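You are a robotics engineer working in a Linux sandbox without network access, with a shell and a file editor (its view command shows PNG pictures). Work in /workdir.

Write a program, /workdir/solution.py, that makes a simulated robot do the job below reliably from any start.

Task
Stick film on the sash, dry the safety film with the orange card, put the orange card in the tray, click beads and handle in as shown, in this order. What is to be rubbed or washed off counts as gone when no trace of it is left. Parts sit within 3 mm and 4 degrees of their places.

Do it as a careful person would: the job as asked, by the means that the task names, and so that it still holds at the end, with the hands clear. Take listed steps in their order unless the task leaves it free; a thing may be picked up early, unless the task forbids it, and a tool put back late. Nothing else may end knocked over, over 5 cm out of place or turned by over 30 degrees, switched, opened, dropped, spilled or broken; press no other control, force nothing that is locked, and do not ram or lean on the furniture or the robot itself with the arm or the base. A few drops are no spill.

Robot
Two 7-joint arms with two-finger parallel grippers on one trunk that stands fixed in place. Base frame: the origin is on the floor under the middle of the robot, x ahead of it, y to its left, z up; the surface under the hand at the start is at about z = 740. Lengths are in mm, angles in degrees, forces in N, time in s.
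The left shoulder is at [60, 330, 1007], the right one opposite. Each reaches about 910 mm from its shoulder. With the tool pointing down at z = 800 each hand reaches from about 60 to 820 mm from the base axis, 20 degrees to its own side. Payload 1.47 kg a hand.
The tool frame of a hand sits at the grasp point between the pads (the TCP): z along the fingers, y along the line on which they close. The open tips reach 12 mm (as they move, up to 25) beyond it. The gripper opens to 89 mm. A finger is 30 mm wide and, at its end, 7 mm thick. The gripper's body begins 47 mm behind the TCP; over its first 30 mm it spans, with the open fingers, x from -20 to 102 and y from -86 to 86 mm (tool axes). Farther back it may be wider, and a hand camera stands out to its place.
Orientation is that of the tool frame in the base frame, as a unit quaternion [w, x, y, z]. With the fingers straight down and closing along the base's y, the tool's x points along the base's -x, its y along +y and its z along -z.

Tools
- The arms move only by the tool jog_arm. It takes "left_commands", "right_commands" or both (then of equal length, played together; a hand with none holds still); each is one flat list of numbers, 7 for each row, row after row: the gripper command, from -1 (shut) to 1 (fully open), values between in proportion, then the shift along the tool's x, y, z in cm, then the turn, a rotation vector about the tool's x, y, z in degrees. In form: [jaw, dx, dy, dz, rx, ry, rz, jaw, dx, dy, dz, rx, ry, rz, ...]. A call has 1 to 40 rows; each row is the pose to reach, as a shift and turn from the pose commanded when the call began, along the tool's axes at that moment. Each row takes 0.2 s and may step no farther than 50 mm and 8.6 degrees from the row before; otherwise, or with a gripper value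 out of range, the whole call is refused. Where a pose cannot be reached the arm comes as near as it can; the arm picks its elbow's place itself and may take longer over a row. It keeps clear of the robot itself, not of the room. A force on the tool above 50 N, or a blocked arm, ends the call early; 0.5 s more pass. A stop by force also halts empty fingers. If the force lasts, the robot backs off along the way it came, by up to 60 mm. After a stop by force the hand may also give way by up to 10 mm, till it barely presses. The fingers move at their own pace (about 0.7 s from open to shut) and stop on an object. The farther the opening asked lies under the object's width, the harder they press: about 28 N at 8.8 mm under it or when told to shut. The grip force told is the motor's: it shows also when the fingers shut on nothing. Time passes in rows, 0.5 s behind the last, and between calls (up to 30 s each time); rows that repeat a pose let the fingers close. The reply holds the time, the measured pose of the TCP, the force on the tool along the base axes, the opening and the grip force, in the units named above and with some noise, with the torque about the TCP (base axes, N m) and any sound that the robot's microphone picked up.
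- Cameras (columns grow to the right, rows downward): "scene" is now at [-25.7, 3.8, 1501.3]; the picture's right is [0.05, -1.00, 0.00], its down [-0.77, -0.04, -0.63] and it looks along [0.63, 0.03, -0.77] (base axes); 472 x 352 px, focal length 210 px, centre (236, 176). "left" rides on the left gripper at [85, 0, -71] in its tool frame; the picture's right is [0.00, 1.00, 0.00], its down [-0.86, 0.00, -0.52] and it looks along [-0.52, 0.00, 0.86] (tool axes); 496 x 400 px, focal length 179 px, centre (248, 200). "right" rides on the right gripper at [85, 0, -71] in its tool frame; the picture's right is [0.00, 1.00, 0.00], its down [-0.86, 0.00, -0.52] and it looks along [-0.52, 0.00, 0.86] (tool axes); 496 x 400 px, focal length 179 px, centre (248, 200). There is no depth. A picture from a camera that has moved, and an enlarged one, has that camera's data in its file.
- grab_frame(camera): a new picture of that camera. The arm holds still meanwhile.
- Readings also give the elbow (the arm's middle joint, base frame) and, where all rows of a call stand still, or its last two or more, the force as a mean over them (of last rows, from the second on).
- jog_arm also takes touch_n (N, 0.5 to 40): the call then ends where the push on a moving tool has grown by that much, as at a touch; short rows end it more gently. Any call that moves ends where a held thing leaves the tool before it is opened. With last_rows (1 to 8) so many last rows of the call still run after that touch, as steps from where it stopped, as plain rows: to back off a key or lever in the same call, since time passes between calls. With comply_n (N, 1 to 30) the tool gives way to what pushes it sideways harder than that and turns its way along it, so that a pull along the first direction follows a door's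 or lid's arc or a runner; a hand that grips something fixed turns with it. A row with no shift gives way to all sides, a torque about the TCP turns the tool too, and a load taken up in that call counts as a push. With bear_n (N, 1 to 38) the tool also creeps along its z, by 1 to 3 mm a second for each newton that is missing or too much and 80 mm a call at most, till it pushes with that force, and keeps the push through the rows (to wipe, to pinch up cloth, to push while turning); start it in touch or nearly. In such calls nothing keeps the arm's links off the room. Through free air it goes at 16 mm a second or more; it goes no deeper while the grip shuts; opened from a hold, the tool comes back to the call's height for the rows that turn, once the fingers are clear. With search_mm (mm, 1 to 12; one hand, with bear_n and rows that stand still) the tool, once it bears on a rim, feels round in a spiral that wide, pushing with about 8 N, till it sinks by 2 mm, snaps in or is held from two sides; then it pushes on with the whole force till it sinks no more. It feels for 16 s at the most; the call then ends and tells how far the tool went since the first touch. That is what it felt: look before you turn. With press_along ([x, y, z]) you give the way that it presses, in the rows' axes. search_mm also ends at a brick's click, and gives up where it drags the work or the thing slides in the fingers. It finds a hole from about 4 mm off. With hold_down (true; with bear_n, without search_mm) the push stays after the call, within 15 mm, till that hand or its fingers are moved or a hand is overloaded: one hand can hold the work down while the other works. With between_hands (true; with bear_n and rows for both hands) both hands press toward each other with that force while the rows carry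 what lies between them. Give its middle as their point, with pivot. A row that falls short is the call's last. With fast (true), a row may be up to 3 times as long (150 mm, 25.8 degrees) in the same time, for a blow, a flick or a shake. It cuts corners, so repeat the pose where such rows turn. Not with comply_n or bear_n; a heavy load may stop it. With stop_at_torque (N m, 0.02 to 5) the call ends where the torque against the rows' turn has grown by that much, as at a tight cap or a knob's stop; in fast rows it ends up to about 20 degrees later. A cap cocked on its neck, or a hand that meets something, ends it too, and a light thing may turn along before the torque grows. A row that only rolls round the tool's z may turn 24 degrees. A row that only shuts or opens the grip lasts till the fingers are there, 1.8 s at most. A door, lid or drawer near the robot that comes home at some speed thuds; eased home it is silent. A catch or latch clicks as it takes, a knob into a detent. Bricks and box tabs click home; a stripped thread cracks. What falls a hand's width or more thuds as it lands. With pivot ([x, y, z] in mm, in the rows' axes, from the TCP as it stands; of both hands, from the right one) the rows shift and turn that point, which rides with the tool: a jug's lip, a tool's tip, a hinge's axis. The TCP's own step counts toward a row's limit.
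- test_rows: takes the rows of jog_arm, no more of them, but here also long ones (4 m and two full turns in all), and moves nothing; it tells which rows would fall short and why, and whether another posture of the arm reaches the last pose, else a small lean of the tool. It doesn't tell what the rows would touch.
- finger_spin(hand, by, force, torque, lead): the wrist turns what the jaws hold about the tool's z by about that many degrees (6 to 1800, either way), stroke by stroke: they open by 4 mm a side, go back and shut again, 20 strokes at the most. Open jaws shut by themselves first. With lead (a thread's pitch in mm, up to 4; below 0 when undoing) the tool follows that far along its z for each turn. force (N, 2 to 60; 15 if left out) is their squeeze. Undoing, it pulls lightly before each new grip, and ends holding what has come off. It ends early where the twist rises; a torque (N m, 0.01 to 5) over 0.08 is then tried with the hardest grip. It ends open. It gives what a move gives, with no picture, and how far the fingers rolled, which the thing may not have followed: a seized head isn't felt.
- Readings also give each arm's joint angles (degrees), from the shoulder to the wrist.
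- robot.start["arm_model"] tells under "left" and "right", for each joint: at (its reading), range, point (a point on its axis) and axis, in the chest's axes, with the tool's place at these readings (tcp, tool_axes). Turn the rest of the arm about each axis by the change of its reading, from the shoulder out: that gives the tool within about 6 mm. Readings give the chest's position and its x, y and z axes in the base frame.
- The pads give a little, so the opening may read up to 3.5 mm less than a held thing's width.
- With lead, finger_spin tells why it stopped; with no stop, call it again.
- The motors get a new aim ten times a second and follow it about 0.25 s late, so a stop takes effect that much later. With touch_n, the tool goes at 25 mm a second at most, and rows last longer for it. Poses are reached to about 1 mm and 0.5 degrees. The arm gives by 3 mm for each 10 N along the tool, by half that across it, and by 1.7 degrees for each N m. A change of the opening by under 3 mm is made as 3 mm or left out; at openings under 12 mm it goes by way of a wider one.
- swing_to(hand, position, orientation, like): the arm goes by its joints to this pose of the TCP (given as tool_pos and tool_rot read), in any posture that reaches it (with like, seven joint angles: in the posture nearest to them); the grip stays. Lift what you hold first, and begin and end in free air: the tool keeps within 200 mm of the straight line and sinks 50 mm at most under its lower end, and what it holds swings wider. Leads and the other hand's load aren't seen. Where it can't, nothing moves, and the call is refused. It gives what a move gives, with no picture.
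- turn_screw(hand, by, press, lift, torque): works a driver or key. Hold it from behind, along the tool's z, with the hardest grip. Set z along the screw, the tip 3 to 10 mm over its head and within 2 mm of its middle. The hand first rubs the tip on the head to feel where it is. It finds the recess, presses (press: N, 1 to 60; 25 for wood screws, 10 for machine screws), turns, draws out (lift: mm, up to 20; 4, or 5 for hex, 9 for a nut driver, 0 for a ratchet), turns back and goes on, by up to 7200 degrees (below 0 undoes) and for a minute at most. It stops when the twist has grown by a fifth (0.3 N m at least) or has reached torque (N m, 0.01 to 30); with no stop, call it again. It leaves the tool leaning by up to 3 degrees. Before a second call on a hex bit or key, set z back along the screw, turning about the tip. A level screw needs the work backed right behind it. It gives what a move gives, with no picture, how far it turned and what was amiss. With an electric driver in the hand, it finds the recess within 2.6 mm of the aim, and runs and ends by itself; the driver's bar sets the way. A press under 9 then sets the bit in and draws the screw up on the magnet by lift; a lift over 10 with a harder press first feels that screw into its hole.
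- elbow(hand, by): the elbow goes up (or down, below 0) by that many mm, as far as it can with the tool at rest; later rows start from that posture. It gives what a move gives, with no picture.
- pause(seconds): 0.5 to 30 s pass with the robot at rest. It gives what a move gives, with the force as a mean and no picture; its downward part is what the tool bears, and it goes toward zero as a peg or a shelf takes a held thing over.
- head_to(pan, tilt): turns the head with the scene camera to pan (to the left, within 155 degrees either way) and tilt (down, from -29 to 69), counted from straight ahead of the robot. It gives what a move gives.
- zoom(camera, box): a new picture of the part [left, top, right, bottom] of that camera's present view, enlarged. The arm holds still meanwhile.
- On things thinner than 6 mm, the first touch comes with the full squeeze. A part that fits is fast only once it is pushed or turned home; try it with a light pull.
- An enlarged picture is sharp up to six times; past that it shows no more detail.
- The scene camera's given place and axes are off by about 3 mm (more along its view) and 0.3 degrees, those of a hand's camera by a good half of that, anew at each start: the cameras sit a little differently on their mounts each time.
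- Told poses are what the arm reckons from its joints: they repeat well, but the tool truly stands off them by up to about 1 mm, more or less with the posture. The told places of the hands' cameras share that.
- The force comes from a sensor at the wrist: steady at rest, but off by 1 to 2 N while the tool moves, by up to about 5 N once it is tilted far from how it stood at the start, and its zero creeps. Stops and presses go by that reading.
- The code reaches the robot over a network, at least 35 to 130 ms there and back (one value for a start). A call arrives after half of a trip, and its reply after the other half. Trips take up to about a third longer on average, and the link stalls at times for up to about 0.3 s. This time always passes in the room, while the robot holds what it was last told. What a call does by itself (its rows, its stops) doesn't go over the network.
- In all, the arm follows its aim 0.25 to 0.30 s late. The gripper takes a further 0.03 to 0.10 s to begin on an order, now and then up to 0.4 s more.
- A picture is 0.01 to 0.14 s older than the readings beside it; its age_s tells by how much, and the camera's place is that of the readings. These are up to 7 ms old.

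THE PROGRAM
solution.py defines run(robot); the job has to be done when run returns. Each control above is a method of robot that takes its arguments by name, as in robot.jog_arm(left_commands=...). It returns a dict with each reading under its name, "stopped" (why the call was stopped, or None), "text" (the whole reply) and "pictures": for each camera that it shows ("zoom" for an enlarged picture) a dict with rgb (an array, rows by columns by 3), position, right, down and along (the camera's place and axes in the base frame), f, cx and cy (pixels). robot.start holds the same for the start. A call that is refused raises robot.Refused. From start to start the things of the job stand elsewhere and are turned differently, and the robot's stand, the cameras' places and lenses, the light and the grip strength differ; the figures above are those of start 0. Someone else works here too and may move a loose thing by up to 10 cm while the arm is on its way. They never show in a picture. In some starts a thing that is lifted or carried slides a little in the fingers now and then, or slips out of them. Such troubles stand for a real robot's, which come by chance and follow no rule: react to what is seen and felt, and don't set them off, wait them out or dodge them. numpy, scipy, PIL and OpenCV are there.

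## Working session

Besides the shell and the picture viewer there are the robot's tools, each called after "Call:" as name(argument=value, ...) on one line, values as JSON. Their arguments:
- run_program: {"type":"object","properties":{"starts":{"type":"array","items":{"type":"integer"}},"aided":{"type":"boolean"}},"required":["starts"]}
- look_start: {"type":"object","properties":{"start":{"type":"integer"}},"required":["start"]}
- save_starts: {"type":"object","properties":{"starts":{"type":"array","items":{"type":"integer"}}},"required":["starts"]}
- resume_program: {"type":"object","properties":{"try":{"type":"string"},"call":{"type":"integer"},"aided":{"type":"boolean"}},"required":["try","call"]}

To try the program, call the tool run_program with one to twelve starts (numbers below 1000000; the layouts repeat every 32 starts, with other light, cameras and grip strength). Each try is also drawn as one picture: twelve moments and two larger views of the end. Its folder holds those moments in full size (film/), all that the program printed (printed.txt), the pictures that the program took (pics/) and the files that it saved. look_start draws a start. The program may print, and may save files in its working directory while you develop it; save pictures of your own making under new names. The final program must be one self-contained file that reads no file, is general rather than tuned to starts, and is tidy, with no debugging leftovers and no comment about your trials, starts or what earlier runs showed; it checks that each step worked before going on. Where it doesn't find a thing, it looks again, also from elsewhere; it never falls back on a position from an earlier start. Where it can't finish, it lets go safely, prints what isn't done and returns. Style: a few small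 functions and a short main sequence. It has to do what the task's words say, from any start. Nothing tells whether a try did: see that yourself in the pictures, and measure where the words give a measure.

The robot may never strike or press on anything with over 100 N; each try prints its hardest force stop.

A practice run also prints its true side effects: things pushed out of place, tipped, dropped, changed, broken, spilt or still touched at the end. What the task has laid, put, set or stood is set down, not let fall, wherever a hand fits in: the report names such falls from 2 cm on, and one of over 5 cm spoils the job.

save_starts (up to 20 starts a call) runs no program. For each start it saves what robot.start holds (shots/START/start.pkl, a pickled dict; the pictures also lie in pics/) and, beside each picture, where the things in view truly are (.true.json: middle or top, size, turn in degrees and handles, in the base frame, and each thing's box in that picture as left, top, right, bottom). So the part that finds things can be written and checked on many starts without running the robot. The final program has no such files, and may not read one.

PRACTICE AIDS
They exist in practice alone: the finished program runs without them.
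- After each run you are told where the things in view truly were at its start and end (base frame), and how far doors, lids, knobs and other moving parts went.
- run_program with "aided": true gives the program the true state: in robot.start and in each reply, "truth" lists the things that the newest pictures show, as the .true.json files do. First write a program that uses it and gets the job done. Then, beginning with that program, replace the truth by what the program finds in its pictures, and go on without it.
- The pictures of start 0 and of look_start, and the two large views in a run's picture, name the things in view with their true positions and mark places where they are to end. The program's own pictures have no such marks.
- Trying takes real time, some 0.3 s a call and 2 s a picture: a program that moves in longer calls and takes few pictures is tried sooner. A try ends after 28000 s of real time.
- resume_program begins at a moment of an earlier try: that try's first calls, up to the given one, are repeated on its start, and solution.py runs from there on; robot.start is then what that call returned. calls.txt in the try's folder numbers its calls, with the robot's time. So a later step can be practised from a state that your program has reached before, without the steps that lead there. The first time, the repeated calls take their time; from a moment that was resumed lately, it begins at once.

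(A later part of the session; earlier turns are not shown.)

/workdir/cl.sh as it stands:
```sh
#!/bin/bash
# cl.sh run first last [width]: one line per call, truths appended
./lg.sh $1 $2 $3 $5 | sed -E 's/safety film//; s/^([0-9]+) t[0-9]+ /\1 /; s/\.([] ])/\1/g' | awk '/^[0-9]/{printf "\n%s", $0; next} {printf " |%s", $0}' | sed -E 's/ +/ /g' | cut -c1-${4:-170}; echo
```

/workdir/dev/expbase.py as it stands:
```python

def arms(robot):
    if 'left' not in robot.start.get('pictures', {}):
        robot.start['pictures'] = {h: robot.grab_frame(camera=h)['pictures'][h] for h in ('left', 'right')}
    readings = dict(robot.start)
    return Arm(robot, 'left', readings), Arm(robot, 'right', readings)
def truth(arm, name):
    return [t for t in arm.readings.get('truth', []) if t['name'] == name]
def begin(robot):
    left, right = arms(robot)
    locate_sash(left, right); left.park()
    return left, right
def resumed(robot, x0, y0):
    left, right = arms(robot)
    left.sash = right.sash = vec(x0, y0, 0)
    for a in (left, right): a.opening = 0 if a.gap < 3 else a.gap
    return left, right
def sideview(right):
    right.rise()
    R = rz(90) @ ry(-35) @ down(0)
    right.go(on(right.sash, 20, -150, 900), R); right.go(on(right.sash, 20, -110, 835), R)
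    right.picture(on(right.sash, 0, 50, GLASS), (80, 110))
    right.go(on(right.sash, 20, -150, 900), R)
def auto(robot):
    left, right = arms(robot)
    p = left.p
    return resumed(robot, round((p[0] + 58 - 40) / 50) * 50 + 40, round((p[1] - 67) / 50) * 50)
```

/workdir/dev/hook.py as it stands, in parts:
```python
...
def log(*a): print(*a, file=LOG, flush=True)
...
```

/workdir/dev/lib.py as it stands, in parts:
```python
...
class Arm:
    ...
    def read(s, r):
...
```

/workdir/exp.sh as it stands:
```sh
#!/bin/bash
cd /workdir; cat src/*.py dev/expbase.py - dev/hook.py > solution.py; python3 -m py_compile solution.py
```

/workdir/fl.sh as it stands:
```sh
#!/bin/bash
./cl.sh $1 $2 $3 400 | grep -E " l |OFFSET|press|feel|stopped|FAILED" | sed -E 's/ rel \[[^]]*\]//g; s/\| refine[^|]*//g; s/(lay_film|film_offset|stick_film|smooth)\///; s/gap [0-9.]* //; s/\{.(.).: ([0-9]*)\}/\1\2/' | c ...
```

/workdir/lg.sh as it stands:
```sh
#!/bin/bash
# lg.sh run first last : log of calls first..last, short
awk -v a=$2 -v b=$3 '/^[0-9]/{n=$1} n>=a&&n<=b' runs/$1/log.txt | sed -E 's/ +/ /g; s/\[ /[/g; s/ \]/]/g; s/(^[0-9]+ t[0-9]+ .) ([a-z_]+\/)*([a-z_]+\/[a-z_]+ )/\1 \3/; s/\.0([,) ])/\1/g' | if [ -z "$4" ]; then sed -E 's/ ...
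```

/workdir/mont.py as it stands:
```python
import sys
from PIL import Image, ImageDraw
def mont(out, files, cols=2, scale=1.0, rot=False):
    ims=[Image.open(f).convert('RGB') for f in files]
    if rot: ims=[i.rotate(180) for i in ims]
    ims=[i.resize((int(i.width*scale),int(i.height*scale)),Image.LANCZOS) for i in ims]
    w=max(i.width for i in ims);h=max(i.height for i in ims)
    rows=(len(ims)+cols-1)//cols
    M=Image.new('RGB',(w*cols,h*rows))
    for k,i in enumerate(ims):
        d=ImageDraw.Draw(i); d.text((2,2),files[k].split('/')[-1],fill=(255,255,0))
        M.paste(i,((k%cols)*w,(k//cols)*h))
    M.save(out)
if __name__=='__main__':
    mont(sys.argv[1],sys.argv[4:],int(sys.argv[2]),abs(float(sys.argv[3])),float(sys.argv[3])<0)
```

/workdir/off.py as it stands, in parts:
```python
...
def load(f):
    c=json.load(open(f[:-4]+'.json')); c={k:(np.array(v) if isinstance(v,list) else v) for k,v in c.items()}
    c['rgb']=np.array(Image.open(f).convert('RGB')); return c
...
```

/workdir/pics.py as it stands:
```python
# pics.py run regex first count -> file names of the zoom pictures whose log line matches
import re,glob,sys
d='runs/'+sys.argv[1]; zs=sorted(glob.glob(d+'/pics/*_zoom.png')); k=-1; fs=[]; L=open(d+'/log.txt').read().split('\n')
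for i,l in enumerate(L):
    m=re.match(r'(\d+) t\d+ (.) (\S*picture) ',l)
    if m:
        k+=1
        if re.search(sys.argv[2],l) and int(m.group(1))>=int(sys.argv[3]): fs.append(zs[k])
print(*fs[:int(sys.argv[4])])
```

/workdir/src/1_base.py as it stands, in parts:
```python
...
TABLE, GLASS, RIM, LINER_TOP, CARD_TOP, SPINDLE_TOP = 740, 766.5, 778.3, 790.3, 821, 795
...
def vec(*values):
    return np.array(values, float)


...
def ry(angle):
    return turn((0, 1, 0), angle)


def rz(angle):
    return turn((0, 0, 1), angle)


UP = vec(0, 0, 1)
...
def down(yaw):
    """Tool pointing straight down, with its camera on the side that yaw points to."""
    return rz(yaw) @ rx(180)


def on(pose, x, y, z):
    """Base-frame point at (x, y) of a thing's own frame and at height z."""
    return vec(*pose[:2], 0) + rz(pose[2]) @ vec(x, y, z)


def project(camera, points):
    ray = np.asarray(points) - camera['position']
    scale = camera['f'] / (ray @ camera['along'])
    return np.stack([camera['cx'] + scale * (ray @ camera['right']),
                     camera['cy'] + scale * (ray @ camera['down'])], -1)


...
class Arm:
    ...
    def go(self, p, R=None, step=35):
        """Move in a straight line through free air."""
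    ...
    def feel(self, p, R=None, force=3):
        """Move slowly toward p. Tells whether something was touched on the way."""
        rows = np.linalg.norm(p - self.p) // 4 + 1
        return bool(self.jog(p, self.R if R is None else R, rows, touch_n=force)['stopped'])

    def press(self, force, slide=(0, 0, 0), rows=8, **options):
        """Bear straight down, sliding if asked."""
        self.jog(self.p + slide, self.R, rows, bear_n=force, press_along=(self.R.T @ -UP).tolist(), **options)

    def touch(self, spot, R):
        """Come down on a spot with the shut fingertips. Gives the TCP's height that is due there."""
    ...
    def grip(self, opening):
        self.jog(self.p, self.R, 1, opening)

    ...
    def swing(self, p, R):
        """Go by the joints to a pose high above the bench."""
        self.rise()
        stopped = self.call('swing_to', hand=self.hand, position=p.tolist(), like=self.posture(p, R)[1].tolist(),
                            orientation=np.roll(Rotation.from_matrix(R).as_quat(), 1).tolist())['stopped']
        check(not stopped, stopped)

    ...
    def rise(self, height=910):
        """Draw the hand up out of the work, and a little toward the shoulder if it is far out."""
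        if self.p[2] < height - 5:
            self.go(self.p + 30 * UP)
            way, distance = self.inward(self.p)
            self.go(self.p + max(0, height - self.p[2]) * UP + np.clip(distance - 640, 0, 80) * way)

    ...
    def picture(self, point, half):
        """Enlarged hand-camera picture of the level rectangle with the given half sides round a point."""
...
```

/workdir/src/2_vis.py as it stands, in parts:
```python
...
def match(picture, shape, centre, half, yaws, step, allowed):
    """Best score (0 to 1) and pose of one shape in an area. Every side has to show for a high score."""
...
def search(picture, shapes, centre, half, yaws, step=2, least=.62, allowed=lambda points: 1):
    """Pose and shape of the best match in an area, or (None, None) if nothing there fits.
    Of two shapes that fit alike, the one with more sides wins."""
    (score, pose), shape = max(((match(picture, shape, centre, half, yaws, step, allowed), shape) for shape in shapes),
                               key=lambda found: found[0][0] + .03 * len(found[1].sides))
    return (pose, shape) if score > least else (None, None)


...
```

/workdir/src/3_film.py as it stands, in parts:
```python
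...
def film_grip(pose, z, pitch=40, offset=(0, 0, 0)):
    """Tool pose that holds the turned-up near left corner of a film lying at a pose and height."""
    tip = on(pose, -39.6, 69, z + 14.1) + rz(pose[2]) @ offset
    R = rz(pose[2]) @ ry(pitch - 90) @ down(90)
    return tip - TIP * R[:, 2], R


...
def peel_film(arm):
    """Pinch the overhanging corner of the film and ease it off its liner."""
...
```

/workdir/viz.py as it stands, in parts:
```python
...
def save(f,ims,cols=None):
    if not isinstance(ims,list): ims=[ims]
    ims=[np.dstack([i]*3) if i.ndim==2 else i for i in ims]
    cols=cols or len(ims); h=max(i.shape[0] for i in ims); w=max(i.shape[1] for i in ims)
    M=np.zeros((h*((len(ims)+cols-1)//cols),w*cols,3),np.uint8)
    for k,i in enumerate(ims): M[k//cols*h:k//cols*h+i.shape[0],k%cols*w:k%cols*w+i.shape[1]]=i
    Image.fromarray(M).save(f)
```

```bash
cd /workdir; sed -n '/def press_film/,/# ------.* card/p' tmp/src_ctx6/3_film.py; ./exp.sh <<'E'
def run(robot):
    left, right = resumed(robot, 590, 0)
    sideview(right)
    right.rise()
    R = ry(-40) @ down(0)
    right.go(on(right.sash, -130, 0, 900), R); right.go(on(right.sash, -100, 0, 835), R)
    right.picture(on(right.sash, 50, 0, GLASS), (30, 110))
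    right.go(on(right.sash, -130, 0, 900), R)
    for x, y, f in ((50, 15, 7), (50, 30, 15), (50, 45, 15), (50, 60, 15), (50, 80, 15)):
        spot = on(right.sash, x, y, GLASS)
        level = right.touch(spot, down(0))
        right.press(f, rows=8)
        right.go(right.p + 40 * UP)
        right.picture(on(right.sash, 50, 0, GLASS), (30, 110))
E
```

```text
(no output)
```

Call:
resume_program(try="068_start162", call=85, aided=true)

```text
start 162: the program ran to its end; ended at 202 s after 52 calls; force stops 0; side effects: none; picture: runs/069_start162/film.png
truly, at the start (base frame, mm): safety film middle [644.0, 310.0, 790.0], turned -90.0 degrees; orange card middle [463.0, 235.0, 785.0], turned -90.0 degrees; tray top [513.0, 432.0, 744.0], turned -101.0 degrees; long bead middle [665.0, -368.0, 745.0], turned -114.0 degrees; short bead middle [452.0, -220.0, 745.0], turned 71.0 degrees; long bead middle [767.0, -136.0, 745.0], turned -106.0 degrees; short bead middle [428.0, -57.0, 745.0], turned -170.0 degrees; sash handle middle [483.0, -343.0, 749.0], turned -128.0 degrees; small sash middle [590.0, 0.0, 773.0], turned -90.0 degrees; drip tray middle [513.0, 432.0, 751.0], turned -101.0 degrees
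truly, at the end (base frame, mm): safety film middle [590.0, -1.0, 769.0], turned -91.0 degrees; orange card middle [463.0, 235.0, 785.0], turned -90.0 degrees; tray top [513.0, 432.0, 744.0], turned -101.0 degrees; short bead middle [452.0, -220.0, 745.0], turned 71.0 degrees; short bead middle [428.0, -57.0, 745.0], turned -170.0 degrees; sash handle middle [483.0, -343.0, 749.0], turned -128.0 degrees; small sash middle [590.0, 0.0, 773.0], turned -90.0 degrees; sash leaflet middle [935.0, -13.0, 873.0], turned -88.0 degrees; drip tray middle [513.0, 432.0, 751.0], turned -101.0 degrees; frame primer tub middle [1010.0, 300.0, 785.0], turned -78.0 degrees
```

```bash
cd /workdir; ./fl.sh 069_start162 1 60; python3 mont.py tmp/m.png 2 1.5 $(python3 pics.py 069_start162 picture 1 2)
```

```text
14 r touch/feel t3 [640.4 15.3 794.9] F [0 0 1] TOUCH
15 r press b7 [640.5 15.3 794.7] F [-3 -2 7] 
22 r touch/feel t3 [639.9 30.2 794.2] F [0 0 1] TOUCH
23 r press b15 [640.9 30.5 793.7] F [-6 -2 14] 
30 r touch/feel t3 [639.8 44.6 793.1] F [0 0 1] TOUCH
31 r press b15 [640.4 45.3 792.4] F [-5 -2 15] 
38 r touch/feel t3 [640.1 60.6 791.3] F [0 0 1] TOUCH
39 r press b15 [640.5 60.9 791.1] F [-7 -3 15] 
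46 r touch/feel t3 [640.5 79.8 791.2] F [0 0 1] TOUCH
47 r press b15 [640.9 80.2 791] F [-7 -5 15] 
```

View /workdir/tmp/m.png

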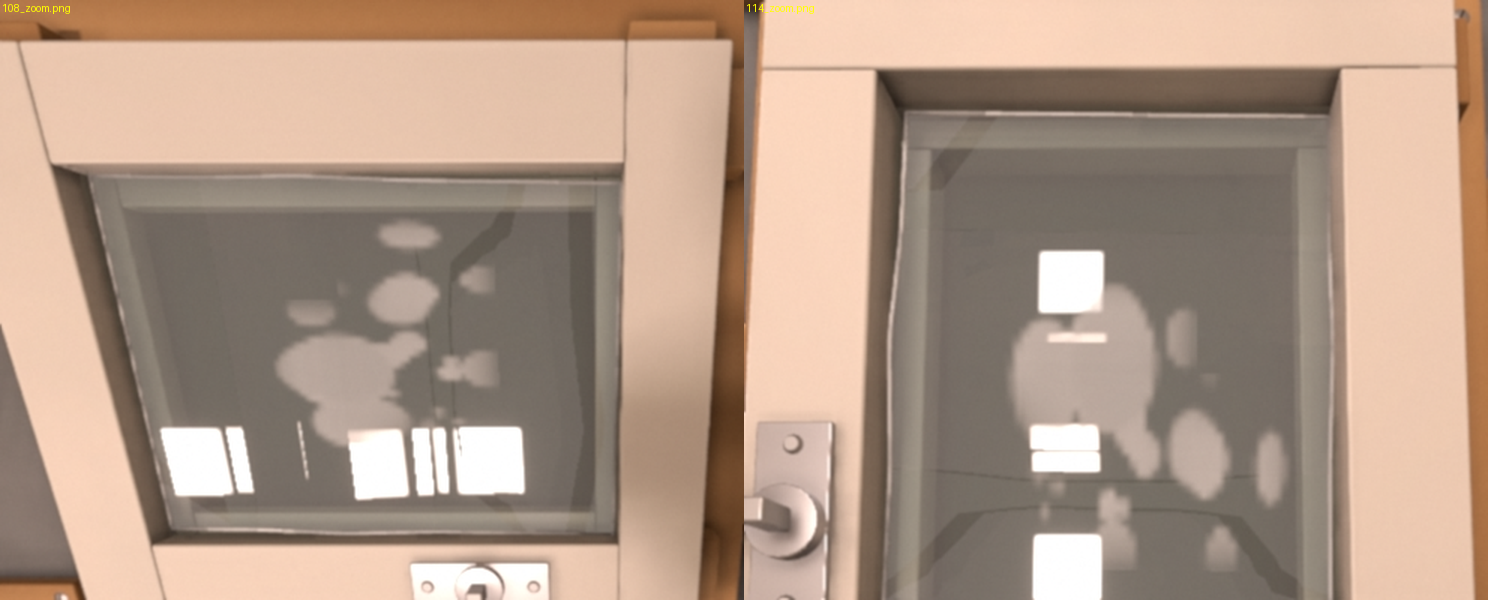

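```bash
cd /workdir; grep -n "def " tmp/src_ctx6/3_film.py | head -20; sed -n '/def stick_film/,/# ------.* card/p' tmp/src_ctx6/3_film.py; cat > fz.py <<'E'
# top z of the film after each stick_film call
import re,glob,sys
for d in sorted(glob.glob('runs/'+sys.argv[1])):
    L=open(d+'/log.txt').read().split('\n'); out=[]; cur=None; on=False
    for l in L:
        m=re.match(r'(\d+) t\d+ (.) (\S+) ',l)
        if m:
            cur=m
            if 'stick_film' in l or 'press_film' in l: on=True
            if 'take_card' in l or 'survey' in l and on: break
            if 'press_film/press' in l: out.append('P')
            if 'stick_film/grip' in l: out.append('open')
        elif on and 'T safety film' in l:
            v=re.findall(r'-?\d+\.?\d*',l); out.append('%s:%d/%d'%(cur.group(3).split('/')[-1][:2],float(v[4]),float(v[6])-766))
    print(d[5:].replace('start',''),*out)
E
python3 fz.py '068*'; python3 fz.py '067*'
```

```text
3:def film_grip(pose, z, pitch=40, offset=(0, 0, 0)):
10:def find_film(arm):
16:def peel_film(arm):
34:def unroll_film(arm):
45:def film_offset(arm):
54:def align_film(left, right):
70:def press_corner(arm, a, b):
80:def lay_film(left, right):
90:def stick_film(left, right):
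103:def take_card(arm):
118:def wipe(arm, force):
134:def wet_area(arm):
142:def dry_film(arm):
151:def stow_card(arm):
153:    def slanted(pitch):
def stick_film(left, right):
    left.rise(940)
    left.go(left.p + (0, max(0, right.sash[1] + 250 - left.p[1]), 0))
    left.park()
    press_corner(right, -1, 1)
    press_corner(right, -1, -1)
    right.look_from(on(right.sash, 20, -20, GLASS), 250)
    check(np.abs(film_offset(right)).max() < 3, 'the film is not in its place')
    right.park()


# ---------------------------------------------------------------- card
068_160 P pr:5/36 go:7/36 P pr:8/36 open gr:8/32 go:2/3 go:0/1 P P P
068_161 go:6/37 gr:6/37 P pr:5/37 go:7/36 P pr:8/36 open gr:8/32 go:4/5 go:0/1 P P P
068_162 go:14/38 fe:7/37 P pr:8/37 P open gr:8/33 go:5/5 P P P
068_163 fe:6/36 P pr:5/36 go:5/36 P open gr:6/32 go:6/5 P P P
068_164 P P pr:11/38 open gr:11/34 go:2/2 go:0/1 P P P
068_165 fe:10/40 P pr:12/40 P open gr:12/36 go:2/3 go:0/1 P P P
068_166 go:4/35 fe:5/36 P P open gr:5/31 go:5/5 P P P
068_167 fe:11/39 P pr:11/38 P open gr:11/34 go:1/2 go:0/1 P P P
068_168 P pr:5/36 go:6/36 fe:7/36 P pr:9/36 open gr:9/32 go:4/4 go:0/1 P P P
068_169 fe:7/37 P P open gr:7/32 go:4/5 go:0/1 P P P
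068_170 fe:8/36 P P open gr:8/32 go:5/5 go:0/1 P P P
068_171 P fe:8/38 P pr:9/38 open gr:10/34 go:4/4 go:0/1 P P P
067_130 go:9/37 fe:10/37 P P open gr:10/33 go:4/4 go:0/1 P P P
067_133 P pr:7/35 go:6/35 fe:6/35 P open gr:8/31 go:4/4 go:0/1 P P P
067_134 fe:7/37 P pr:7/38 fe:8/38 P pr:9/38 open gr:8/33 go:4/4 go:0/1 P P P pr:0/1
067_135 go:7/36 P P pr:8/36 open gr:8/32 go:5/5 go:0/1 P P P
067_136 go:7/37 fe:6/37 P pr:6/37 go:7/37 fe:9/37 P pr:10/37 open gr:10/32 go:3/3 go:0/1 P P P
067_137 go:8/37 gr:8/37 fe:6/37 P pr:7/37 go:7/36 P open gr:8/32 go:3/3 go:0/1 P P P
067_138 P P pr:10/37 open gr:10/33 go:3/4 go:0/1 P P P
067_139 P P pr:9/37 open gr:9/32 go:4/5 go:0/1 P P P
067_140 P go:8/37 fe:7/37 P open gr:8/33 go:3/4 go:0/1 P P P
067_97 fe:6/36 P P pr:7/36 open gr:7/32 go:4/5 go:0/1 P P P
```

```bash
cd /workdir; for s in 160 161 168 169 170 171; do ./cl.sh 068_start$s 44 100 300 | grep -E "stick_film|press_film" | grep -E "\(766, 76[6-8]\)" | head -1 | sed -E 's/ rel.*//' | cut -c1-130; done; sed -n '/def press_corner/,/def stick_film/p' tmp/src_ctx6/3_film.py;  sed -n '/def unroll_film/,/def film_offset/p' tmp/src_ctx6/3_film.py; ./fl.sh 068_start163 26 44;  ./fl.sh 068_start161 34 44
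```

```text
def press_corner(arm, a, b):
    """Press a corner of the film onto the glass with the shut fingertips, and leave them on it."""
    spot = on(arm.sash, 45 * a, 73 * b, GLASS)
    level = arm.touch(spot, arm.lean(spot, down(arm.sash[2])))
    arm.press(7, rows=6)
    if arm.p[2] > level + 2.5:
        arm.press(22, rz(arm.sash[2]) @ vec(-3 * a, -3 * b, 0), rows=20)
    check(arm.p[2] < level + 4, 'a corner of the film rests on the frame')


def lay_film(left, right):
    """The right hand sticks the far corners down and holds the film while the left lets go of it."""
    unroll_film(left)
    align_film(left, right)
    press_corner(right, 1, -1)
    press_corner(right, 1, 1)
    left.grip(12)
    left.go(left.p - 50 * left.R[:, 2], step=5)


def stick_film(left, right):
def unroll_film(arm):
    """Roll the hanging film out on the glass from right to left."""
    place = vec(*on(arm.sash, -.7, -1.8, 0)[:2], arm.sash[2])
    arm.go(*film_grip(place, GLASS, 15, (10, -110, 200)), step=15)
    for angle, pitch in ((65, 15), (50, 15), (35, 20), (20, 28), (8, 36)):
        sin, cos = np.sin(np.radians(angle)), np.cos(np.radians(angle))
        arm.go(*film_grip(place, GLASS, pitch, (10 * sin, -170 * (1 - cos) - 12 * sin, 170 * sin)), step=8)
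    arm.go(*film_grip(place, GLASS + 16), step=3)
    arm.feel(*film_grip(place, GLASS + 7), force=2)


def film_offset(arm):
26 l peel_film/go [506.6 228.7 822.1] F [0 -1 0] 
27 l peel_film/go [533.8 229 800.4] F [-1 -1 0] 
28 l peel_film/go [535.7 229.1 819.5] F [-1 -1 0] | T (594, 160, 796) -90 0 (790, 803)
29 l peel_film/go [535.6 229.2 819.6] F [-1 -1 0] 
30 l peel_film/grip [535.9 229 820] F [0 0 1] | T (594, 160, 805) -90 0 (790, 819)
31 l peel_film [541.4 223.5 849.3] F [0 -1 0] | T (591, 156, 815) -92 19 (781, 850)
32 l peel_film/go [535.5 179.4 930.1] F [-1 -1 0] | T (596, 149, 860) -88 57 (789, 930)
33 l peel_film/go [536 146.7 996.6] F [0 -2 0] | T (623, 119, 938) -55 62 (864, 1013)
34 l unroll_film/go [488.8 -192.7 985.3] F [0 -2 0] | T (576, -222, 928) -56 61 (854, 1002)
35 l unroll_film/go [485.9 -191.3 941] F [0 -2 0] | T (573, -220, 883) -55 62 (808, 957)
36 l unroll_film/go [485 -151.9 917] F [-1 -2 0] | T (572, -180, 859) -55 62 (784, 933)
37 l unroll_film/go [483.3 -120.7 886.8] F [0 -2 0] | T (565, -165, 828) -66 56 (766, 889)
38 l unroll_film/go [481.9 -96.7 849.9] F [0 -2 0] | T (555, -157, 808) -80 40 (766, 849)
39 l unroll_film/go [482.7 -86.3 818.3] F [0 -2 0] | T (545, -152, 792) -87 22 (766, 817)
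40 l unroll_film/go [481.8 -83 811.9] F [-1 -1 0] | T (541, -150, 789) -89 15 (766, 811)
41 l unroll_film/feel t2 [481.9 -82.2 802.8] F [0 -1 0] | T (541, -149, 784) -89 7 (766, 802)
44 r picture [483.2 -237.6 929.9] F [0 0 0] | FILM_OFFSET [0.72 -0.18 0.63]
34 l unroll_film/go [535.7 -141.9 987.9] F [0 0 0] | T (601, -172, 926) -93 59 (863, 988)
35 l unroll_film/go [535.7 -141.9 941.5] F [0 0 0] | T (601, -170, 879) -93 60 (815, 942)
36 l unroll_film/go [534.4 -102.9 917.3] F [0 0 0] | T (599, -131, 854) -94 60 (790, 918)
37 l unroll_film/go [533.4 -70.4 885.7] F [0 0 0] | T (594, -114, 826) -97 53 (766, 886)
38 l unroll_film/go [532.3 -48 850.1] F [0 0 0] | T (589, -109, 808) -96 40 (766, 850)
39 l unroll_film/go [532.6 -35.7 818.7] F [0 0 0] | T (591, -103, 793) -94 24 (766, 819)
40 l unroll_film/go [532.4 -33.4 812.1] F [0 0 0] | T (589, -102, 789) -93 16 (766, 812)
41 l unroll_film/feel t2 [532.6 -32.5 802.3] F [0 0 0] | T (590, -101, 784) -91 6 (766, 802)
44 r picture [532.3 -188.1 929.4] F [0 0 0] | FILM_OFFSET [0.62 -0.47 -0.54]
```

```bash
cd /workdir; for s in 160 161 168 169 170 171; do python3 - $s <<'E'
import re,sys
L=open('runs/068_start%s/log.txt'%sys.argv[1]).read().split('\n')
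k=next(i for i,l in enumerate(L) if 'stick_film/grip' in l)
for i in range(k,len(L)):
    if 'T safety film' in L[i] and re.search(r'\(766.0, 76[678]',L[i]):
        j=max(j for j in range(i) if re.match(r'\d',L[j])); print(sys.argv[1],L[k].split()[0],L[j][:90]); break
E
done
```

```text
160 56 62 t103 r press_film/touch/go  [ 633.9 -134.1  820.8] F [0 0 0] gap 0.0 q [17 35  2 93 -1 
161 56 62 t105 r press_film/touch/go  [ 635.9 -134.2  821.5] F [0 0 0] gap 0.0 q [18 36  1 92 -1 
168 56 62 t104 r press_film/touch/go  [ 684.3 -134.7  819.8] F [0 0 0] gap 0.0 q [18 45 -1 76  1 
169 56 62 t109 r press_film/touch/go  [685.1 -34.  823. ] F [0 0 0] gap 0.0 q [25 55  1 59 -1 66 
170 91 97 t148 r press_film/touch/go  [ 635.2 -185.3  820.4] F [ 0  0 -1] gap 0.0 q [15 33 -2 96 
171 56 62 t112 r press_film/touch/go  [ 584.4 -135.   821.9] F [0 0 1] gap 0.0 q [ 18  27   3 106
```

```bash
cd /workdir; ./exp.sh <<'E'
def run(robot):
    left, right = resumed(robot, 540, -150)
    R = rz(90) @ ry(-35) @ down(0)
    right.swing(on(right.sash, 20, -150, 930), R); right.go(on(right.sash, -20, -130, 850), R)
    p0 = left.p
    for dz in (0, 3, 5, 7, 9):
        left.go(p0 - dz * UP)
        right.picture(on(right.sash, 0, 30, GLASS), (80, 100))
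    left.grip(12)
    left.go(left.p - 50 * left.R[:, 2], step=5)
    right.picture(on(right.sash, 0, 30, GLASS), (80, 100))
E
```

```text
(no output)
```

Call:
resume_program(try="068_start163", call=40, aided=true)

```text
start 163: the program ran to its end; ended at 84 s after 17 calls; force stops 0; side effects: sash film is still touched; picture: runs/070_start163/film.png
truly, at the start (base frame, mm): safety film middle [594.0, 160.0, 790.0], turned -90.0 degrees; orange card middle [413.0, 85.0, 785.0], turned -90.0 degrees; tray top [434.0, 233.0, 744.0], turned -89.0 degrees; long bead middle [592.0, -569.0, 745.0], turned 17.0 degrees; short bead middle [380.0, -224.0, 745.0], turned 164.0 degrees; long bead middle [678.0, -410.0, 745.0], turned 67.0 degrees; short bead middle [590.0, -411.0, 745.0], turned 9.0 degrees; sash handle middle [497.0, -393.0, 749.0], turned -44.0 degrees; drip tray middle [434.0, 233.0, 751.0], turned -89.0 degrees; small sash middle [540.0, -150.0, 773.0], turned -90.0 degrees
truly, at the end (base frame, mm): safety film middle [510.0, -149.0, 801.0], turned -88.0 degrees; orange card middle [413.0, 85.0, 785.0], turned -90.0 degrees; tray top [434.0, 233.0, 744.0], turned -89.0 degrees; long bead middle [592.0, -569.0, 745.0], turned 17.0 degrees; short bead middle [380.0, -224.0, 745.0], turned 164.0 degrees; long bead middle [678.0, -410.0, 745.0], turned 67.0 degrees; short bead middle [590.0, -411.0, 745.0], turned 9.0 degrees; sash handle middle [497.0, -393.0, 749.0], turned -44.0 degrees; small sash middle [540.0, -150.0, 773.0], turned -90.0 degrees; drip tray middle [434.0, 233.0, 751.0], turned -89.0 degrees; sash leaflet middle [853.0, -145.0, 873.0], turned -87.0 degrees
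```

```bash
cd /workdir; ./fl.sh 070_start163 1 60; python3 mont.py tmp/m.png 3 1.2 $(python3 pics.py 070_start163 picture 1 6)
```

```text
3 l go [490.3 -82.3 819.5] F [0 -2 0] | T (554, -151, 794) -89 4 (766, 821)
5 l go [490.6 -82.6 816.4] F [0 -2 0] | T (554, -151, 792) -89 7 (766, 818)
7 l go [490.6 -81.5 814.4] F [0 -2 0] | T (554, -150, 791) -89 9 (766, 816)
9 l go [489.2 -82.6 812.3] F [0 -1 0] | T (553, -151, 790) -89 10 (766, 814)
11 l go [490.9 -82.7 809.9] F [-1 -1 0] | T (554, -151, 789) -88 14 (766, 811)
13 l grip [490.9 -82.9 810.3] F [0 -1 0] | T (542, -151, 788) -90 5 (766, 810)
14 l go [450.7 -82.7 840.2] F [0 -2 0] | T (510, -149, 801) -88 26 (766, 836)
```

View /workdir/tmp/m.png

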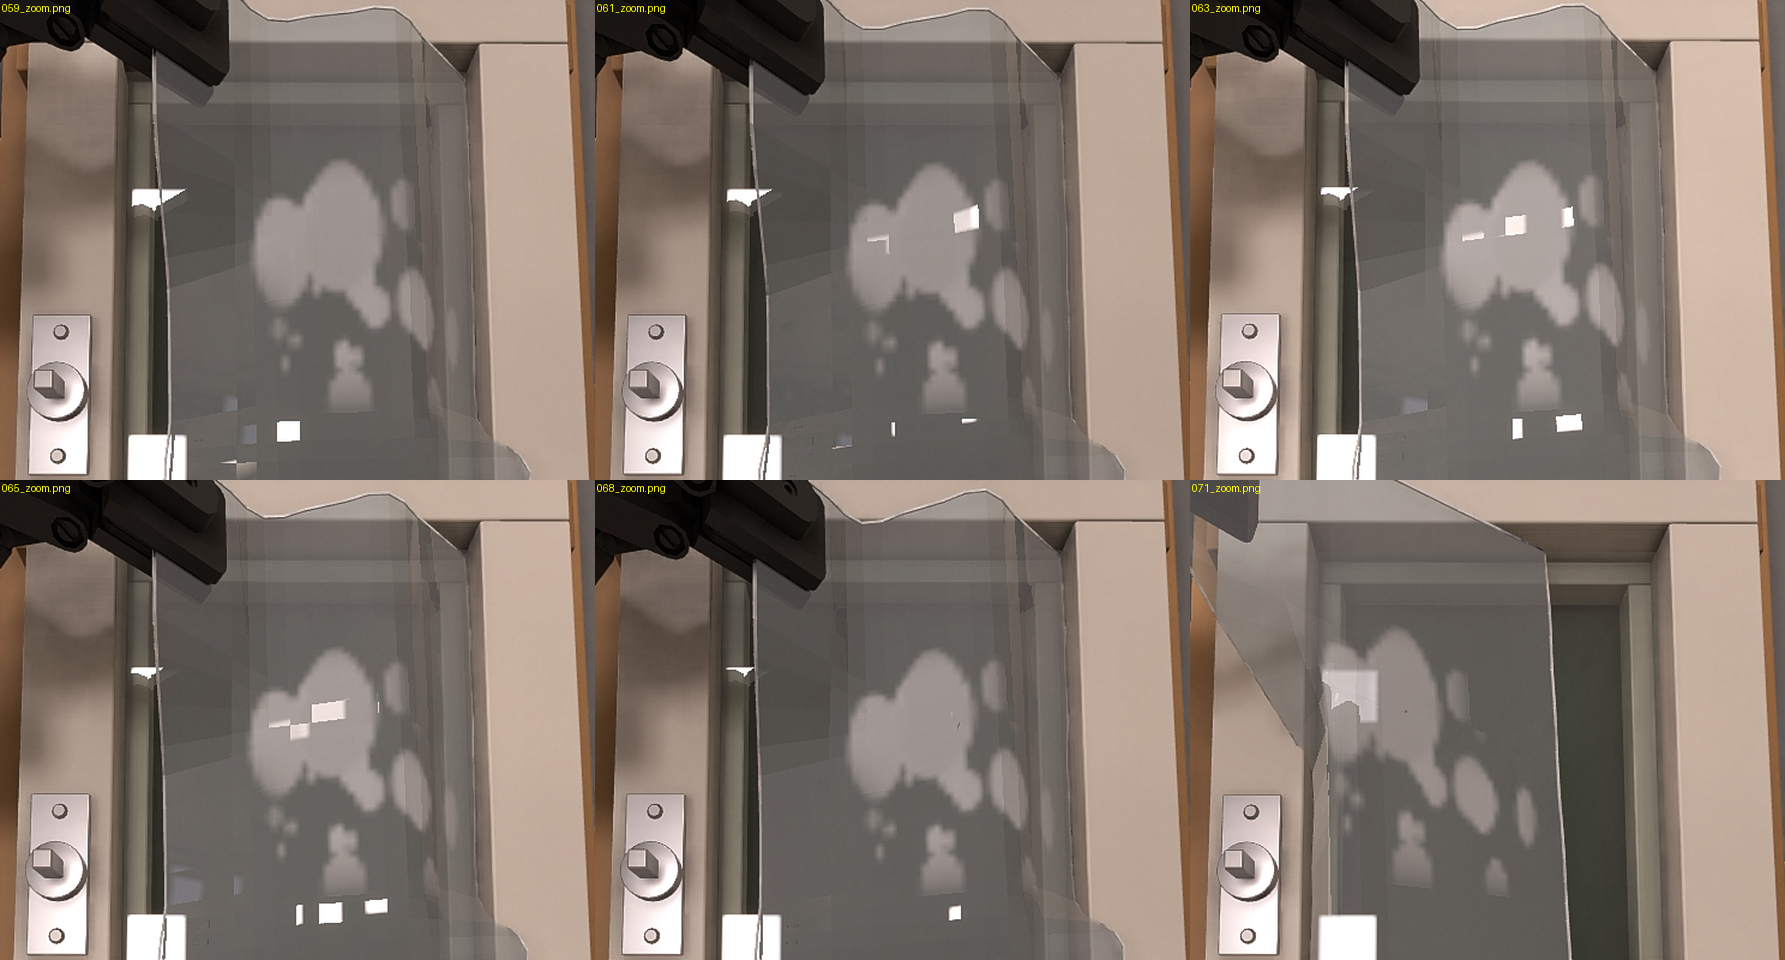

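```bash
cd /workdir; head -8 runs/070_start163/log.txt | cut -c1-200; sed -n 38,44p runs/070_start163/calls.txt | cut -c1-100;  sed -n 38,44p runs/068_start163/calls.txt | cut -c1-100
```

```text
1 t74 r swing  [ 560.1 -300.   929.8] F [0 0 0] gap 88.7 q [  -4   13   -7  112   38   69 -120]  
      T safety film (555.0, -151.0, 794.0) -89.0 4 (766.0, 821.0) rel [ 45.  -4. 197.]
      T orange card (413.0, 85.0, 785.0) -90.0 5 (749.0, 821.0) rel [ 234. -145.  339.]
      T tray (434.0, 233.0, 744.0) -89.0 None () rel [ 332. -124.  457.]
      T long bead (592.0, -569.0, 745.0) 17.0 90 (740.0, 751.0) rel [-326.   31.   -2.]
      T short bead (380.0, -224.0, 745.0) 164.0 90 (740.0, 751.0) rel [ -42. -180.  196.]
      T long bead (678.0, -410.0, 745.0) 67.0 90 (740.0, 751.0) rel [-196.  117.   89.]
      T short bead (590.0, -411.0, 745.0) 9.0 90 (740.0, 751.0) rel [-197.   29.   88.]
38 68.9 s jog_arm
39 70.5 s jog_arm
40 71.5 s jog_arm
41 71.5 s grab_frame
42 71.5 s grab_frame
43 74.5 s swing_to
44 75.7 s jog_arm
38 68.8 s jog_arm
39 70.4 s jog_arm
40 71.3 s jog_arm
41 72.5 s jog_arm
42 74.3 s swing_to
43 75.0 s jog_arm
44 75.1 s zoom
```

```bash
cd /workdir; ./exp.sh <<'E'
def run(robot):
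    left, right = resumed(robot, 590, 0)
    for x, y, f in ((45, 0, 7), (45, 20, 7), (45, 20, 20), (0, 20, 20), (45, 45, 15)):
        spot = on(right.sash, x, y, GLASS)
        level = right.touch(spot, down(0))
        right.press(f, rows=8)
E
```

```text
(no output)
```

Call:
resume_program(try="068_start162", call=61, aided=true)

```text
start 162: the program ran to its end; ended at 149 s after 32 calls; force stops 0; side effects: sash film is still touched; picture: runs/071_start162/film.png
truly, at the start (base frame, mm): safety film middle [644.0, 310.0, 790.0], turned -90.0 degrees; orange card middle [463.0, 235.0, 785.0], turned -90.0 degrees; tray top [513.0, 432.0, 744.0], turned -101.0 degrees; long bead middle [665.0, -368.0, 745.0], turned -114.0 degrees; short bead middle [452.0, -220.0, 745.0], turned 71.0 degrees; long bead middle [767.0, -136.0, 745.0], turned -106.0 degrees; short bead middle [428.0, -57.0, 745.0], turned -170.0 degrees; sash handle middle [483.0, -343.0, 749.0], turned -128.0 degrees; small sash middle [590.0, 0.0, 773.0], turned -90.0 degrees; drip tray middle [513.0, 432.0, 751.0], turned -101.0 degrees
truly, at the end (base frame, mm): safety film middle [590.0, -1.0, 769.0], turned -91.0 degrees; orange card middle [463.0, 235.0, 785.0], turned -90.0 degrees; tray top [513.0, 432.0, 744.0], turned -101.0 degrees; short bead middle [452.0, -220.0, 745.0], turned 71.0 degrees; long bead middle [767.0, -136.0, 745.0], turned -106.0 degrees; short bead middle [428.0, -57.0, 745.0], turned -170.0 degrees; small sash middle [590.0, 0.0, 773.0], turned -90.0 degrees; sash leaflet middle [935.0, -13.0, 873.0], turned -88.0 degrees; drip tray middle [513.0, 432.0, 751.0], turned -101.0 degrees
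```

```bash
cd /workdir; ./cl.sh 071_start162 1 60 300 | sed -E 's/ rel \[[^]]*\]//g; s/\| T (long|short|sash|orange|tray)[^|]*//g' | grep -E "T \(|press|feel" | cut -c1-140
```

```text
1 r touch/go [633.8 -33.1 819.9] F [0 0 0] gap 0 | T (590, -1, 769) -91 5 (766, 771) | T sho
5 r touch/feel {'t': 3} [635.1 -1.1 793.3] F [0 0 1] gap 0 TOUCH
6 r press {'b': 7} [635.3 -1 793] F [-3 -2 7] gap 0 
11 r touch/feel {'t': 3} [635.1 20.1 794.9] F [0 0 1] gap 0 TOUCH
12 r press {'b': 7} [635.2 20.3 794.8] F [-3 -2 7] gap 0 
17 r touch/feel {'t': 3} [635.4 19.5 794.8] F [0 0 1] gap 0 TOUCH
18 r press {'b': 20} [636 19.9 794.8] F [-8 -6 20] gap 0 
23 r touch/feel {'t': 3} [589.9 20.1 795] F [0 0 1] gap 0 TOUCH
24 r press {'b': 20} [590.4 20.5 794.9] F [-10 -6 21] gap 0 
29 r touch/feel {'t': 3} [635 44.9 792.9] F [0 0 1] gap 0 TOUCH
30 r press {'b': 15} [636 46 792.2] F [-5 -3 15] gap 0 
```

```bash
cd /workdir; ./exp.sh <<'E'
def run(robot):
    left, right = resumed(robot, 590, 0)
    for k in range(7):
        right.press(5, vec(0, 15, 0), rows=10)
    right.go(right.p + 30 * UP)
E
cat > tz.sh <<'E'
#!/bin/bash
./cl.sh $1 $2 $3 400 | sed -E 's/ rel \[[^]]*\]//g; s/\| T (long|short|sash|orange|tray)[^|]*//g; s/\| T sho.*//; s/gap [0-9.]* //' | grep -E "T \(|press|feel|stopped|OFFSET" | cut -c1-140
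E
chmod +x tz.sh
```

```text
(no output)
```

Call:
resume_program(try="068_start162", call=61, aided=true)

```text
start 162: the program ran to its end; ended at 125 s after 10 calls; force stops 0; side effects: none; picture: runs/072_start162/film.png
truly, at the start (base frame, mm): safety film middle [644.0, 310.0, 790.0], turned -90.0 degrees; orange card middle [463.0, 235.0, 785.0], turned -90.0 degrees; tray top [513.0, 432.0, 744.0], turned -101.0 degrees; long bead middle [665.0, -368.0, 745.0], turned -114.0 degrees; short bead middle [452.0, -220.0, 745.0], turned 71.0 degrees; long bead middle [767.0, -136.0, 745.0], turned -106.0 degrees; short bead middle [428.0, -57.0, 745.0], turned -170.0 degrees; sash handle middle [483.0, -343.0, 749.0], turned -128.0 degrees; small sash middle [590.0, 0.0, 773.0], turned -90.0 degrees; drip tray middle [513.0, 432.0, 751.0], turned -101.0 degrees
truly, at the end (base frame, mm): safety film middle [590.0, -1.0, 769.0], turned -91.0 degrees; orange card middle [463.0, 235.0, 785.0], turned -90.0 degrees; tray top [513.0, 432.0, 744.0], turned -101.0 degrees; short bead middle [452.0, -220.0, 745.0], turned 71.0 degrees; long bead middle [767.0, -136.0, 745.0], turned -106.0 degrees; short bead middle [428.0, -57.0, 745.0], turned -170.0 degrees; small sash middle [590.0, 0.0, 773.0], turned -90.0 degrees; sash leaflet middle [935.0, -13.0, 873.0], turned -88.0 degrees; drip tray middle [513.0, 432.0, 751.0], turned -101.0 degrees; frame primer tub middle [1010.0, 300.0, 785.0], turned -78.0 degrees
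```

```bash
cd /workdir; ./tz.sh 072_start162 1 60
```

```text
1 r press {'b': 5} [637.3 -21 791.1] F [-1 -4 6] | T (590, -1, 769) -91 5 (766, 771) 
2 r press {'b': 5} [636.8 -6.1 792.7] F [1 -4 5] 
3 r press {'b': 5} [636.7 9.4 794.1] F [0 -3 5] 
4 r press {'b': 5} [634.8 26.3 794.4] F [0 -1 4] 
5 r press {'b': 5} [634.8 41.4 793] F [1 -2 4] 
6 r press {'b': 5} [635.2 55.8 791.4] F [1 -2 4] 
7 r press {'b': 5} [634.7 71.6 791.2] F [0 -2 4] 
```

```bash
cd /workdir; ./exp.sh <<'E'
def run(robot):
    left, right = begin(robot)
    peel_film(left)
    place = vec(*on(left.sash, -.2, -1.9, 0)[:2], left.sash[2] - .4)
    left.go(*film_grip(place, GLASS, 15, (10, -110, 200)), step=15)
    R = ry(-70) @ down(0)
    def shot(): right.picture(on(right.sash, 60, 0, GLASS + 5), (25, 105))
    for angle, pitch in ((65, 15), (50, 15), (35, 20), (20, 28), (8, 36)):
        sin, cos = np.sin(np.radians(angle)), np.cos(np.radians(angle))
        left.go(*film_grip(place, GLASS, pitch, (10 * sin, -170 * (1 - cos) - 12 * sin, 170 * sin)), step=8)
        if angle == 20:
            right.swing(on(right.sash, -100, -150, 920), R); right.go(on(right.sash, -100, -100, 840), R)
        if angle <= 20: shot()
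    for h in (16, 11):
        left.go(*film_grip(place, GLASS + h), step=8); shot()
    left.feel(*film_grip(place, GLASS + 7), force=2); shot()
    left.go(left.p + (0, 2.5, 0)); shot()
    left.go(left.p + (0, 2.5, 0)); shot()
    left.go(left.p + (0, -3, 0)); shot()
E
```

```text
(no output)
```

Call:
run_program(starts=[162,163,166], aided=true)

```text
start 162: the program ran to its end; ended at 86 s after 56 calls; force stops 0; side effects: sash film is still touched; picture: runs/073_start162/film.png
truly, at the start (base frame, mm): safety film middle [644.0, 310.0, 790.0], turned -90.0 degrees; orange card middle [463.0, 235.0, 785.0], turned -90.0 degrees; tray top [513.0, 432.0, 744.0], turned -101.0 degrees; long bead middle [665.0, -368.0, 745.0], turned -114.0 degrees; short bead middle [452.0, -220.0, 745.0], turned 71.0 degrees; long bead middle [767.0, -136.0, 745.0], turned -106.0 degrees; short bead middle [428.0, -57.0, 745.0], turned -170.0 degrees; sash handle middle [483.0, -343.0, 749.0], turned -128.0 degrees; small sash middle [590.0, 0.0, 773.0], turned -90.0 degrees; drip tray middle [513.0, 432.0, 751.0], turned -101.0 degrees
truly, at the end (base frame, mm): safety film middle [591.0, 2.0, 785.0], turned -90.0 degrees; orange card middle [463.0, 235.0, 785.0], turned -90.0 degrees; tray top [513.0, 432.0, 744.0], turned -101.0 degrees; long bead middle [665.0, -368.0, 745.0], turned -114.0 degrees; short bead middle [452.0, -220.0, 745.0], turned 71.0 degrees; long bead middle [767.0, -136.0, 745.0], turned -106.0 degrees; short bead middle [428.0, -57.0, 745.0], turned -170.0 degrees; sash handle middle [483.0, -343.0, 749.0], turned -128.0 degrees; small sash middle [590.0, 0.0, 773.0], turned -90.0 degrees; drip tray middle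 [513.0, 432.0, 751.0], turned -101.0 degrees; sash leaflet middle [935.0, -13.0, 873.0], turned -88.0 degrees

start 163: the program ran to its end; ended at 77 s after 43 calls; force stops 0; side effects: sash film is still touched; picture: runs/073_start163/film.png
truly, at the start (base frame, mm): safety film middle [594.0, 160.0, 790.0], turned -90.0 degrees; orange card middle [413.0, 85.0, 785.0], turned -90.0 degrees; tray top [434.0, 233.0, 744.0], turned -89.0 degrees; long bead middle [592.0, -569.0, 745.0], turned 17.0 degrees; short bead middle [380.0, -224.0, 745.0], turned 164.0 degrees; long bead middle [678.0, -410.0, 745.0], turned 67.0 degrees; short bead middle [590.0, -411.0, 745.0], turned 9.0 degrees; sash handle middle [497.0, -393.0, 749.0], turned -44.0 degrees; drip tray middle [434.0, 233.0, 751.0], turned -89.0 degrees; small sash middle [540.0, -150.0, 773.0], turned -90.0 degrees
truly, at the end (base frame, mm): safety film middle [532.0, -159.0, 808.0], turned -110.0 degrees; orange card middle [413.0, 85.0, 785.0], turned -90.0 degrees; tray top [434.0, 233.0, 744.0], turned -89.0 degrees; long bead middle [592.0, -569.0, 745.0], turned 17.0 degrees; short bead middle [380.0, -224.0, 745.0], turned 164.0 degrees; long bead middle [678.0, -410.0, 745.0], turned 67.0 degrees; short bead middle [590.0, -411.0, 745.0], turned 9.0 degrees; sash handle middle [497.0, -393.0, 749.0], turned -44.0 degrees; small sash middle [540.0, -150.0, 773.0], turned -90.0 degrees; drip tray middle [434.0, 233.0, 751.0], turned -89.0 degrees; sash leaflet middle [853.0, -145.0, 873.0], turned -87.0 degrees
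GAVE UP the right arm falls short

start 166: the program ran to its end; ended at 84 s after 56 calls; force stops 0; side effects: sash film is still touched; picture: runs/073_start166/film.png
truly, at the start (base frame, mm): safety film middle [644.0, 310.0, 790.0], turned -90.0 degrees; orange card middle [463.0, 235.0, 785.0], turned -90.0 degrees; tray top [524.0, 433.0, 744.0], turned -84.0 degrees; long bead middle [557.0, -244.0, 745.0], turned 159.0 degrees; short bead middle [626.0, -430.0, 745.0], turned 71.0 degrees; long bead middle [698.0, -353.0, 745.0], turned -170.0 degrees; short bead middle [759.0, -135.0, 745.0], turned 174.0 degrees; sash handle middle [437.0, 2.0, 749.0], turned -76.0 degrees; small sash middle [590.0, 0.0, 773.0], turned -90.0 degrees; drip tray middle [524.0, 433.0, 751.0], turned -84.0 degrees
truly, at the end (base frame, mm): safety film middle [589.0, -1.0, 785.0], turned -91.0 degrees; orange card middle [463.0, 235.0, 785.0], turned -90.0 degrees; tray top [524.0, 433.0, 744.0], turned -84.0 degrees; long bead middle [557.0, -244.0, 745.0], turned 159.0 degrees; short bead middle [626.0, -430.0, 745.0], turned 71.0 degrees; long bead middle [698.0, -353.0, 745.0], turned -170.0 degrees; short bead middle [759.0, -135.0, 745.0], turned 174.0 degrees; sash handle middle [437.0, 2.0, 749.0], turned -76.0 degrees; small sash middle [590.0, 1.0, 773.0], turned -90.0 degrees; drip tray middle [524.0, 433.0, 751.0], turned -84.0 degrees; sash leaflet middle [918.0, 7.0, 873.0], turned -91.0 degrees
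```

```bash
cd /workdir; for s in 162 163 166; do ./tz.sh 073_start$s 38 70 | grep " l "; done; python3 - <<'E'
import glob,json,numpy as np,cv2
from PIL import Image
exec(open('src/1_base.py').read())
rows=[]
for s,(x0,y0) in ((162,(590,0)),(163,(540,-150)),(166,(590,0))):
    fs=sorted(glob.glob('runs/073_start%d/pics/*zoom.png'%s))[-8:]
    col=[]
    for f in fs:
        c=json.load(open(f[:-4]+'.json')); c={k:np.array(v) for k,v in c.items()}
        im=np.array(Image.open(f).convert('RGB'))
        Y,Z=np.meshgrid(np.arange(110,-110,-.4),np.arange(795,755,-.4))
        P=np.stack([np.full(Y.shape,x0+68.),Y+y0,Z],-1); px=(project(c,P)-.5).astype('float32')
        col.append(cv2.remap(im,px[...,0],px[...,1],cv2.INTER_CUBIC))
    rows.append(np.vstack(col))
Image.fromarray(np.hstack(rows)).save('tmp/m.png')
E
```

```text
38 l go [535.1 30.2 886.5] F [-1 1 -2] | T (616, -16, 829) -65 58 (766, 891)
39 l go [532.8 52.8 850.1] F [-1 0 -2] | T (605, -8, 808) -80 41 (766, 850)
43 l go [533 64.6 818.5] F [0 0 -1] | T (594, -2, 792) -87 24 (766, 818)
45 l go [533.7 66.9 812.8] F [0 1 -2] | T (592, -1, 790) -89 17 (766, 813)
47 l go [532.8 68.4 806.5] F [0 1 -1] | T (591, 0, 786) -90 12 (766, 806)
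49 l feel {'t': 2} [534 67.3 803.3] F [0 1 -1] | T (592, -1, 785) -90 9 (766, 803)
51 l go [533.8 69.6 803.2] F [0 0 -1] | T (591, 1, 785) -90 9 (766, 803)
53 l go [533.3 70.7 803.4] F [1 -2 -1] | T (591, 2, 785) -90 10 (766, 803)
55 l go [533.5 70.2 803.5] F [0 0 -1] | T (591, 2, 785) -90 9 (766, 803)
38 l go [483.1 -120.2 886.9] F [0 -2 0] | T (534, -170, 827) -111 56 (766, 887)
39 l go [482.7 -96.5 849.8] F [0 -2 0] | T (532, -158, 808) -109 45 (766, 849)
38 l go [533.9 28.4 886] F [0 0 0] | T (594, -15, 826) -94 51 (766, 886)
39 l go [534.7 52.1 849.7] F [1 0 0] | T (589, -8, 808) -96 39 (766, 850)
43 l go [534.3 63.8 818.7] F [0 0 0] | T (590, -2, 792) -94 24 (766, 818)
45 l go [533.4 66.6 811.8] F [0 0 0] | T (589, -1, 789) -91 13 (766, 811)
47 l go [534.1 67.4 806.8] F [0 0 0] | T (589, 0, 786) -92 10 (766, 807)
49 l feel {'t': 2} [533.2 66.3 802.7] F [0 1 0] | T (589, -1, 784) -91 8 (766, 802)
51 l go [533.3 66.7 803] F [1 -3 -1] | T (589, -1, 785) -91 9 (766, 803)Traceback (most recent call last):
  File "<stdin>", line 15, in <module>
    return _nx.concatenate(arrs, 1, dtype=dtype, casting=casting)
           ~~~~~~~~~~~~~~~^^^^^^^^^^^^^^^^^^^^^^^^^^^^^^^^^^^^^^^
ValueError: all the input array dimensions except for the concatenation axis must match exactly, but along dimension 0, the array at index 0 has size 800 and the array at index 1 has size 600
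```

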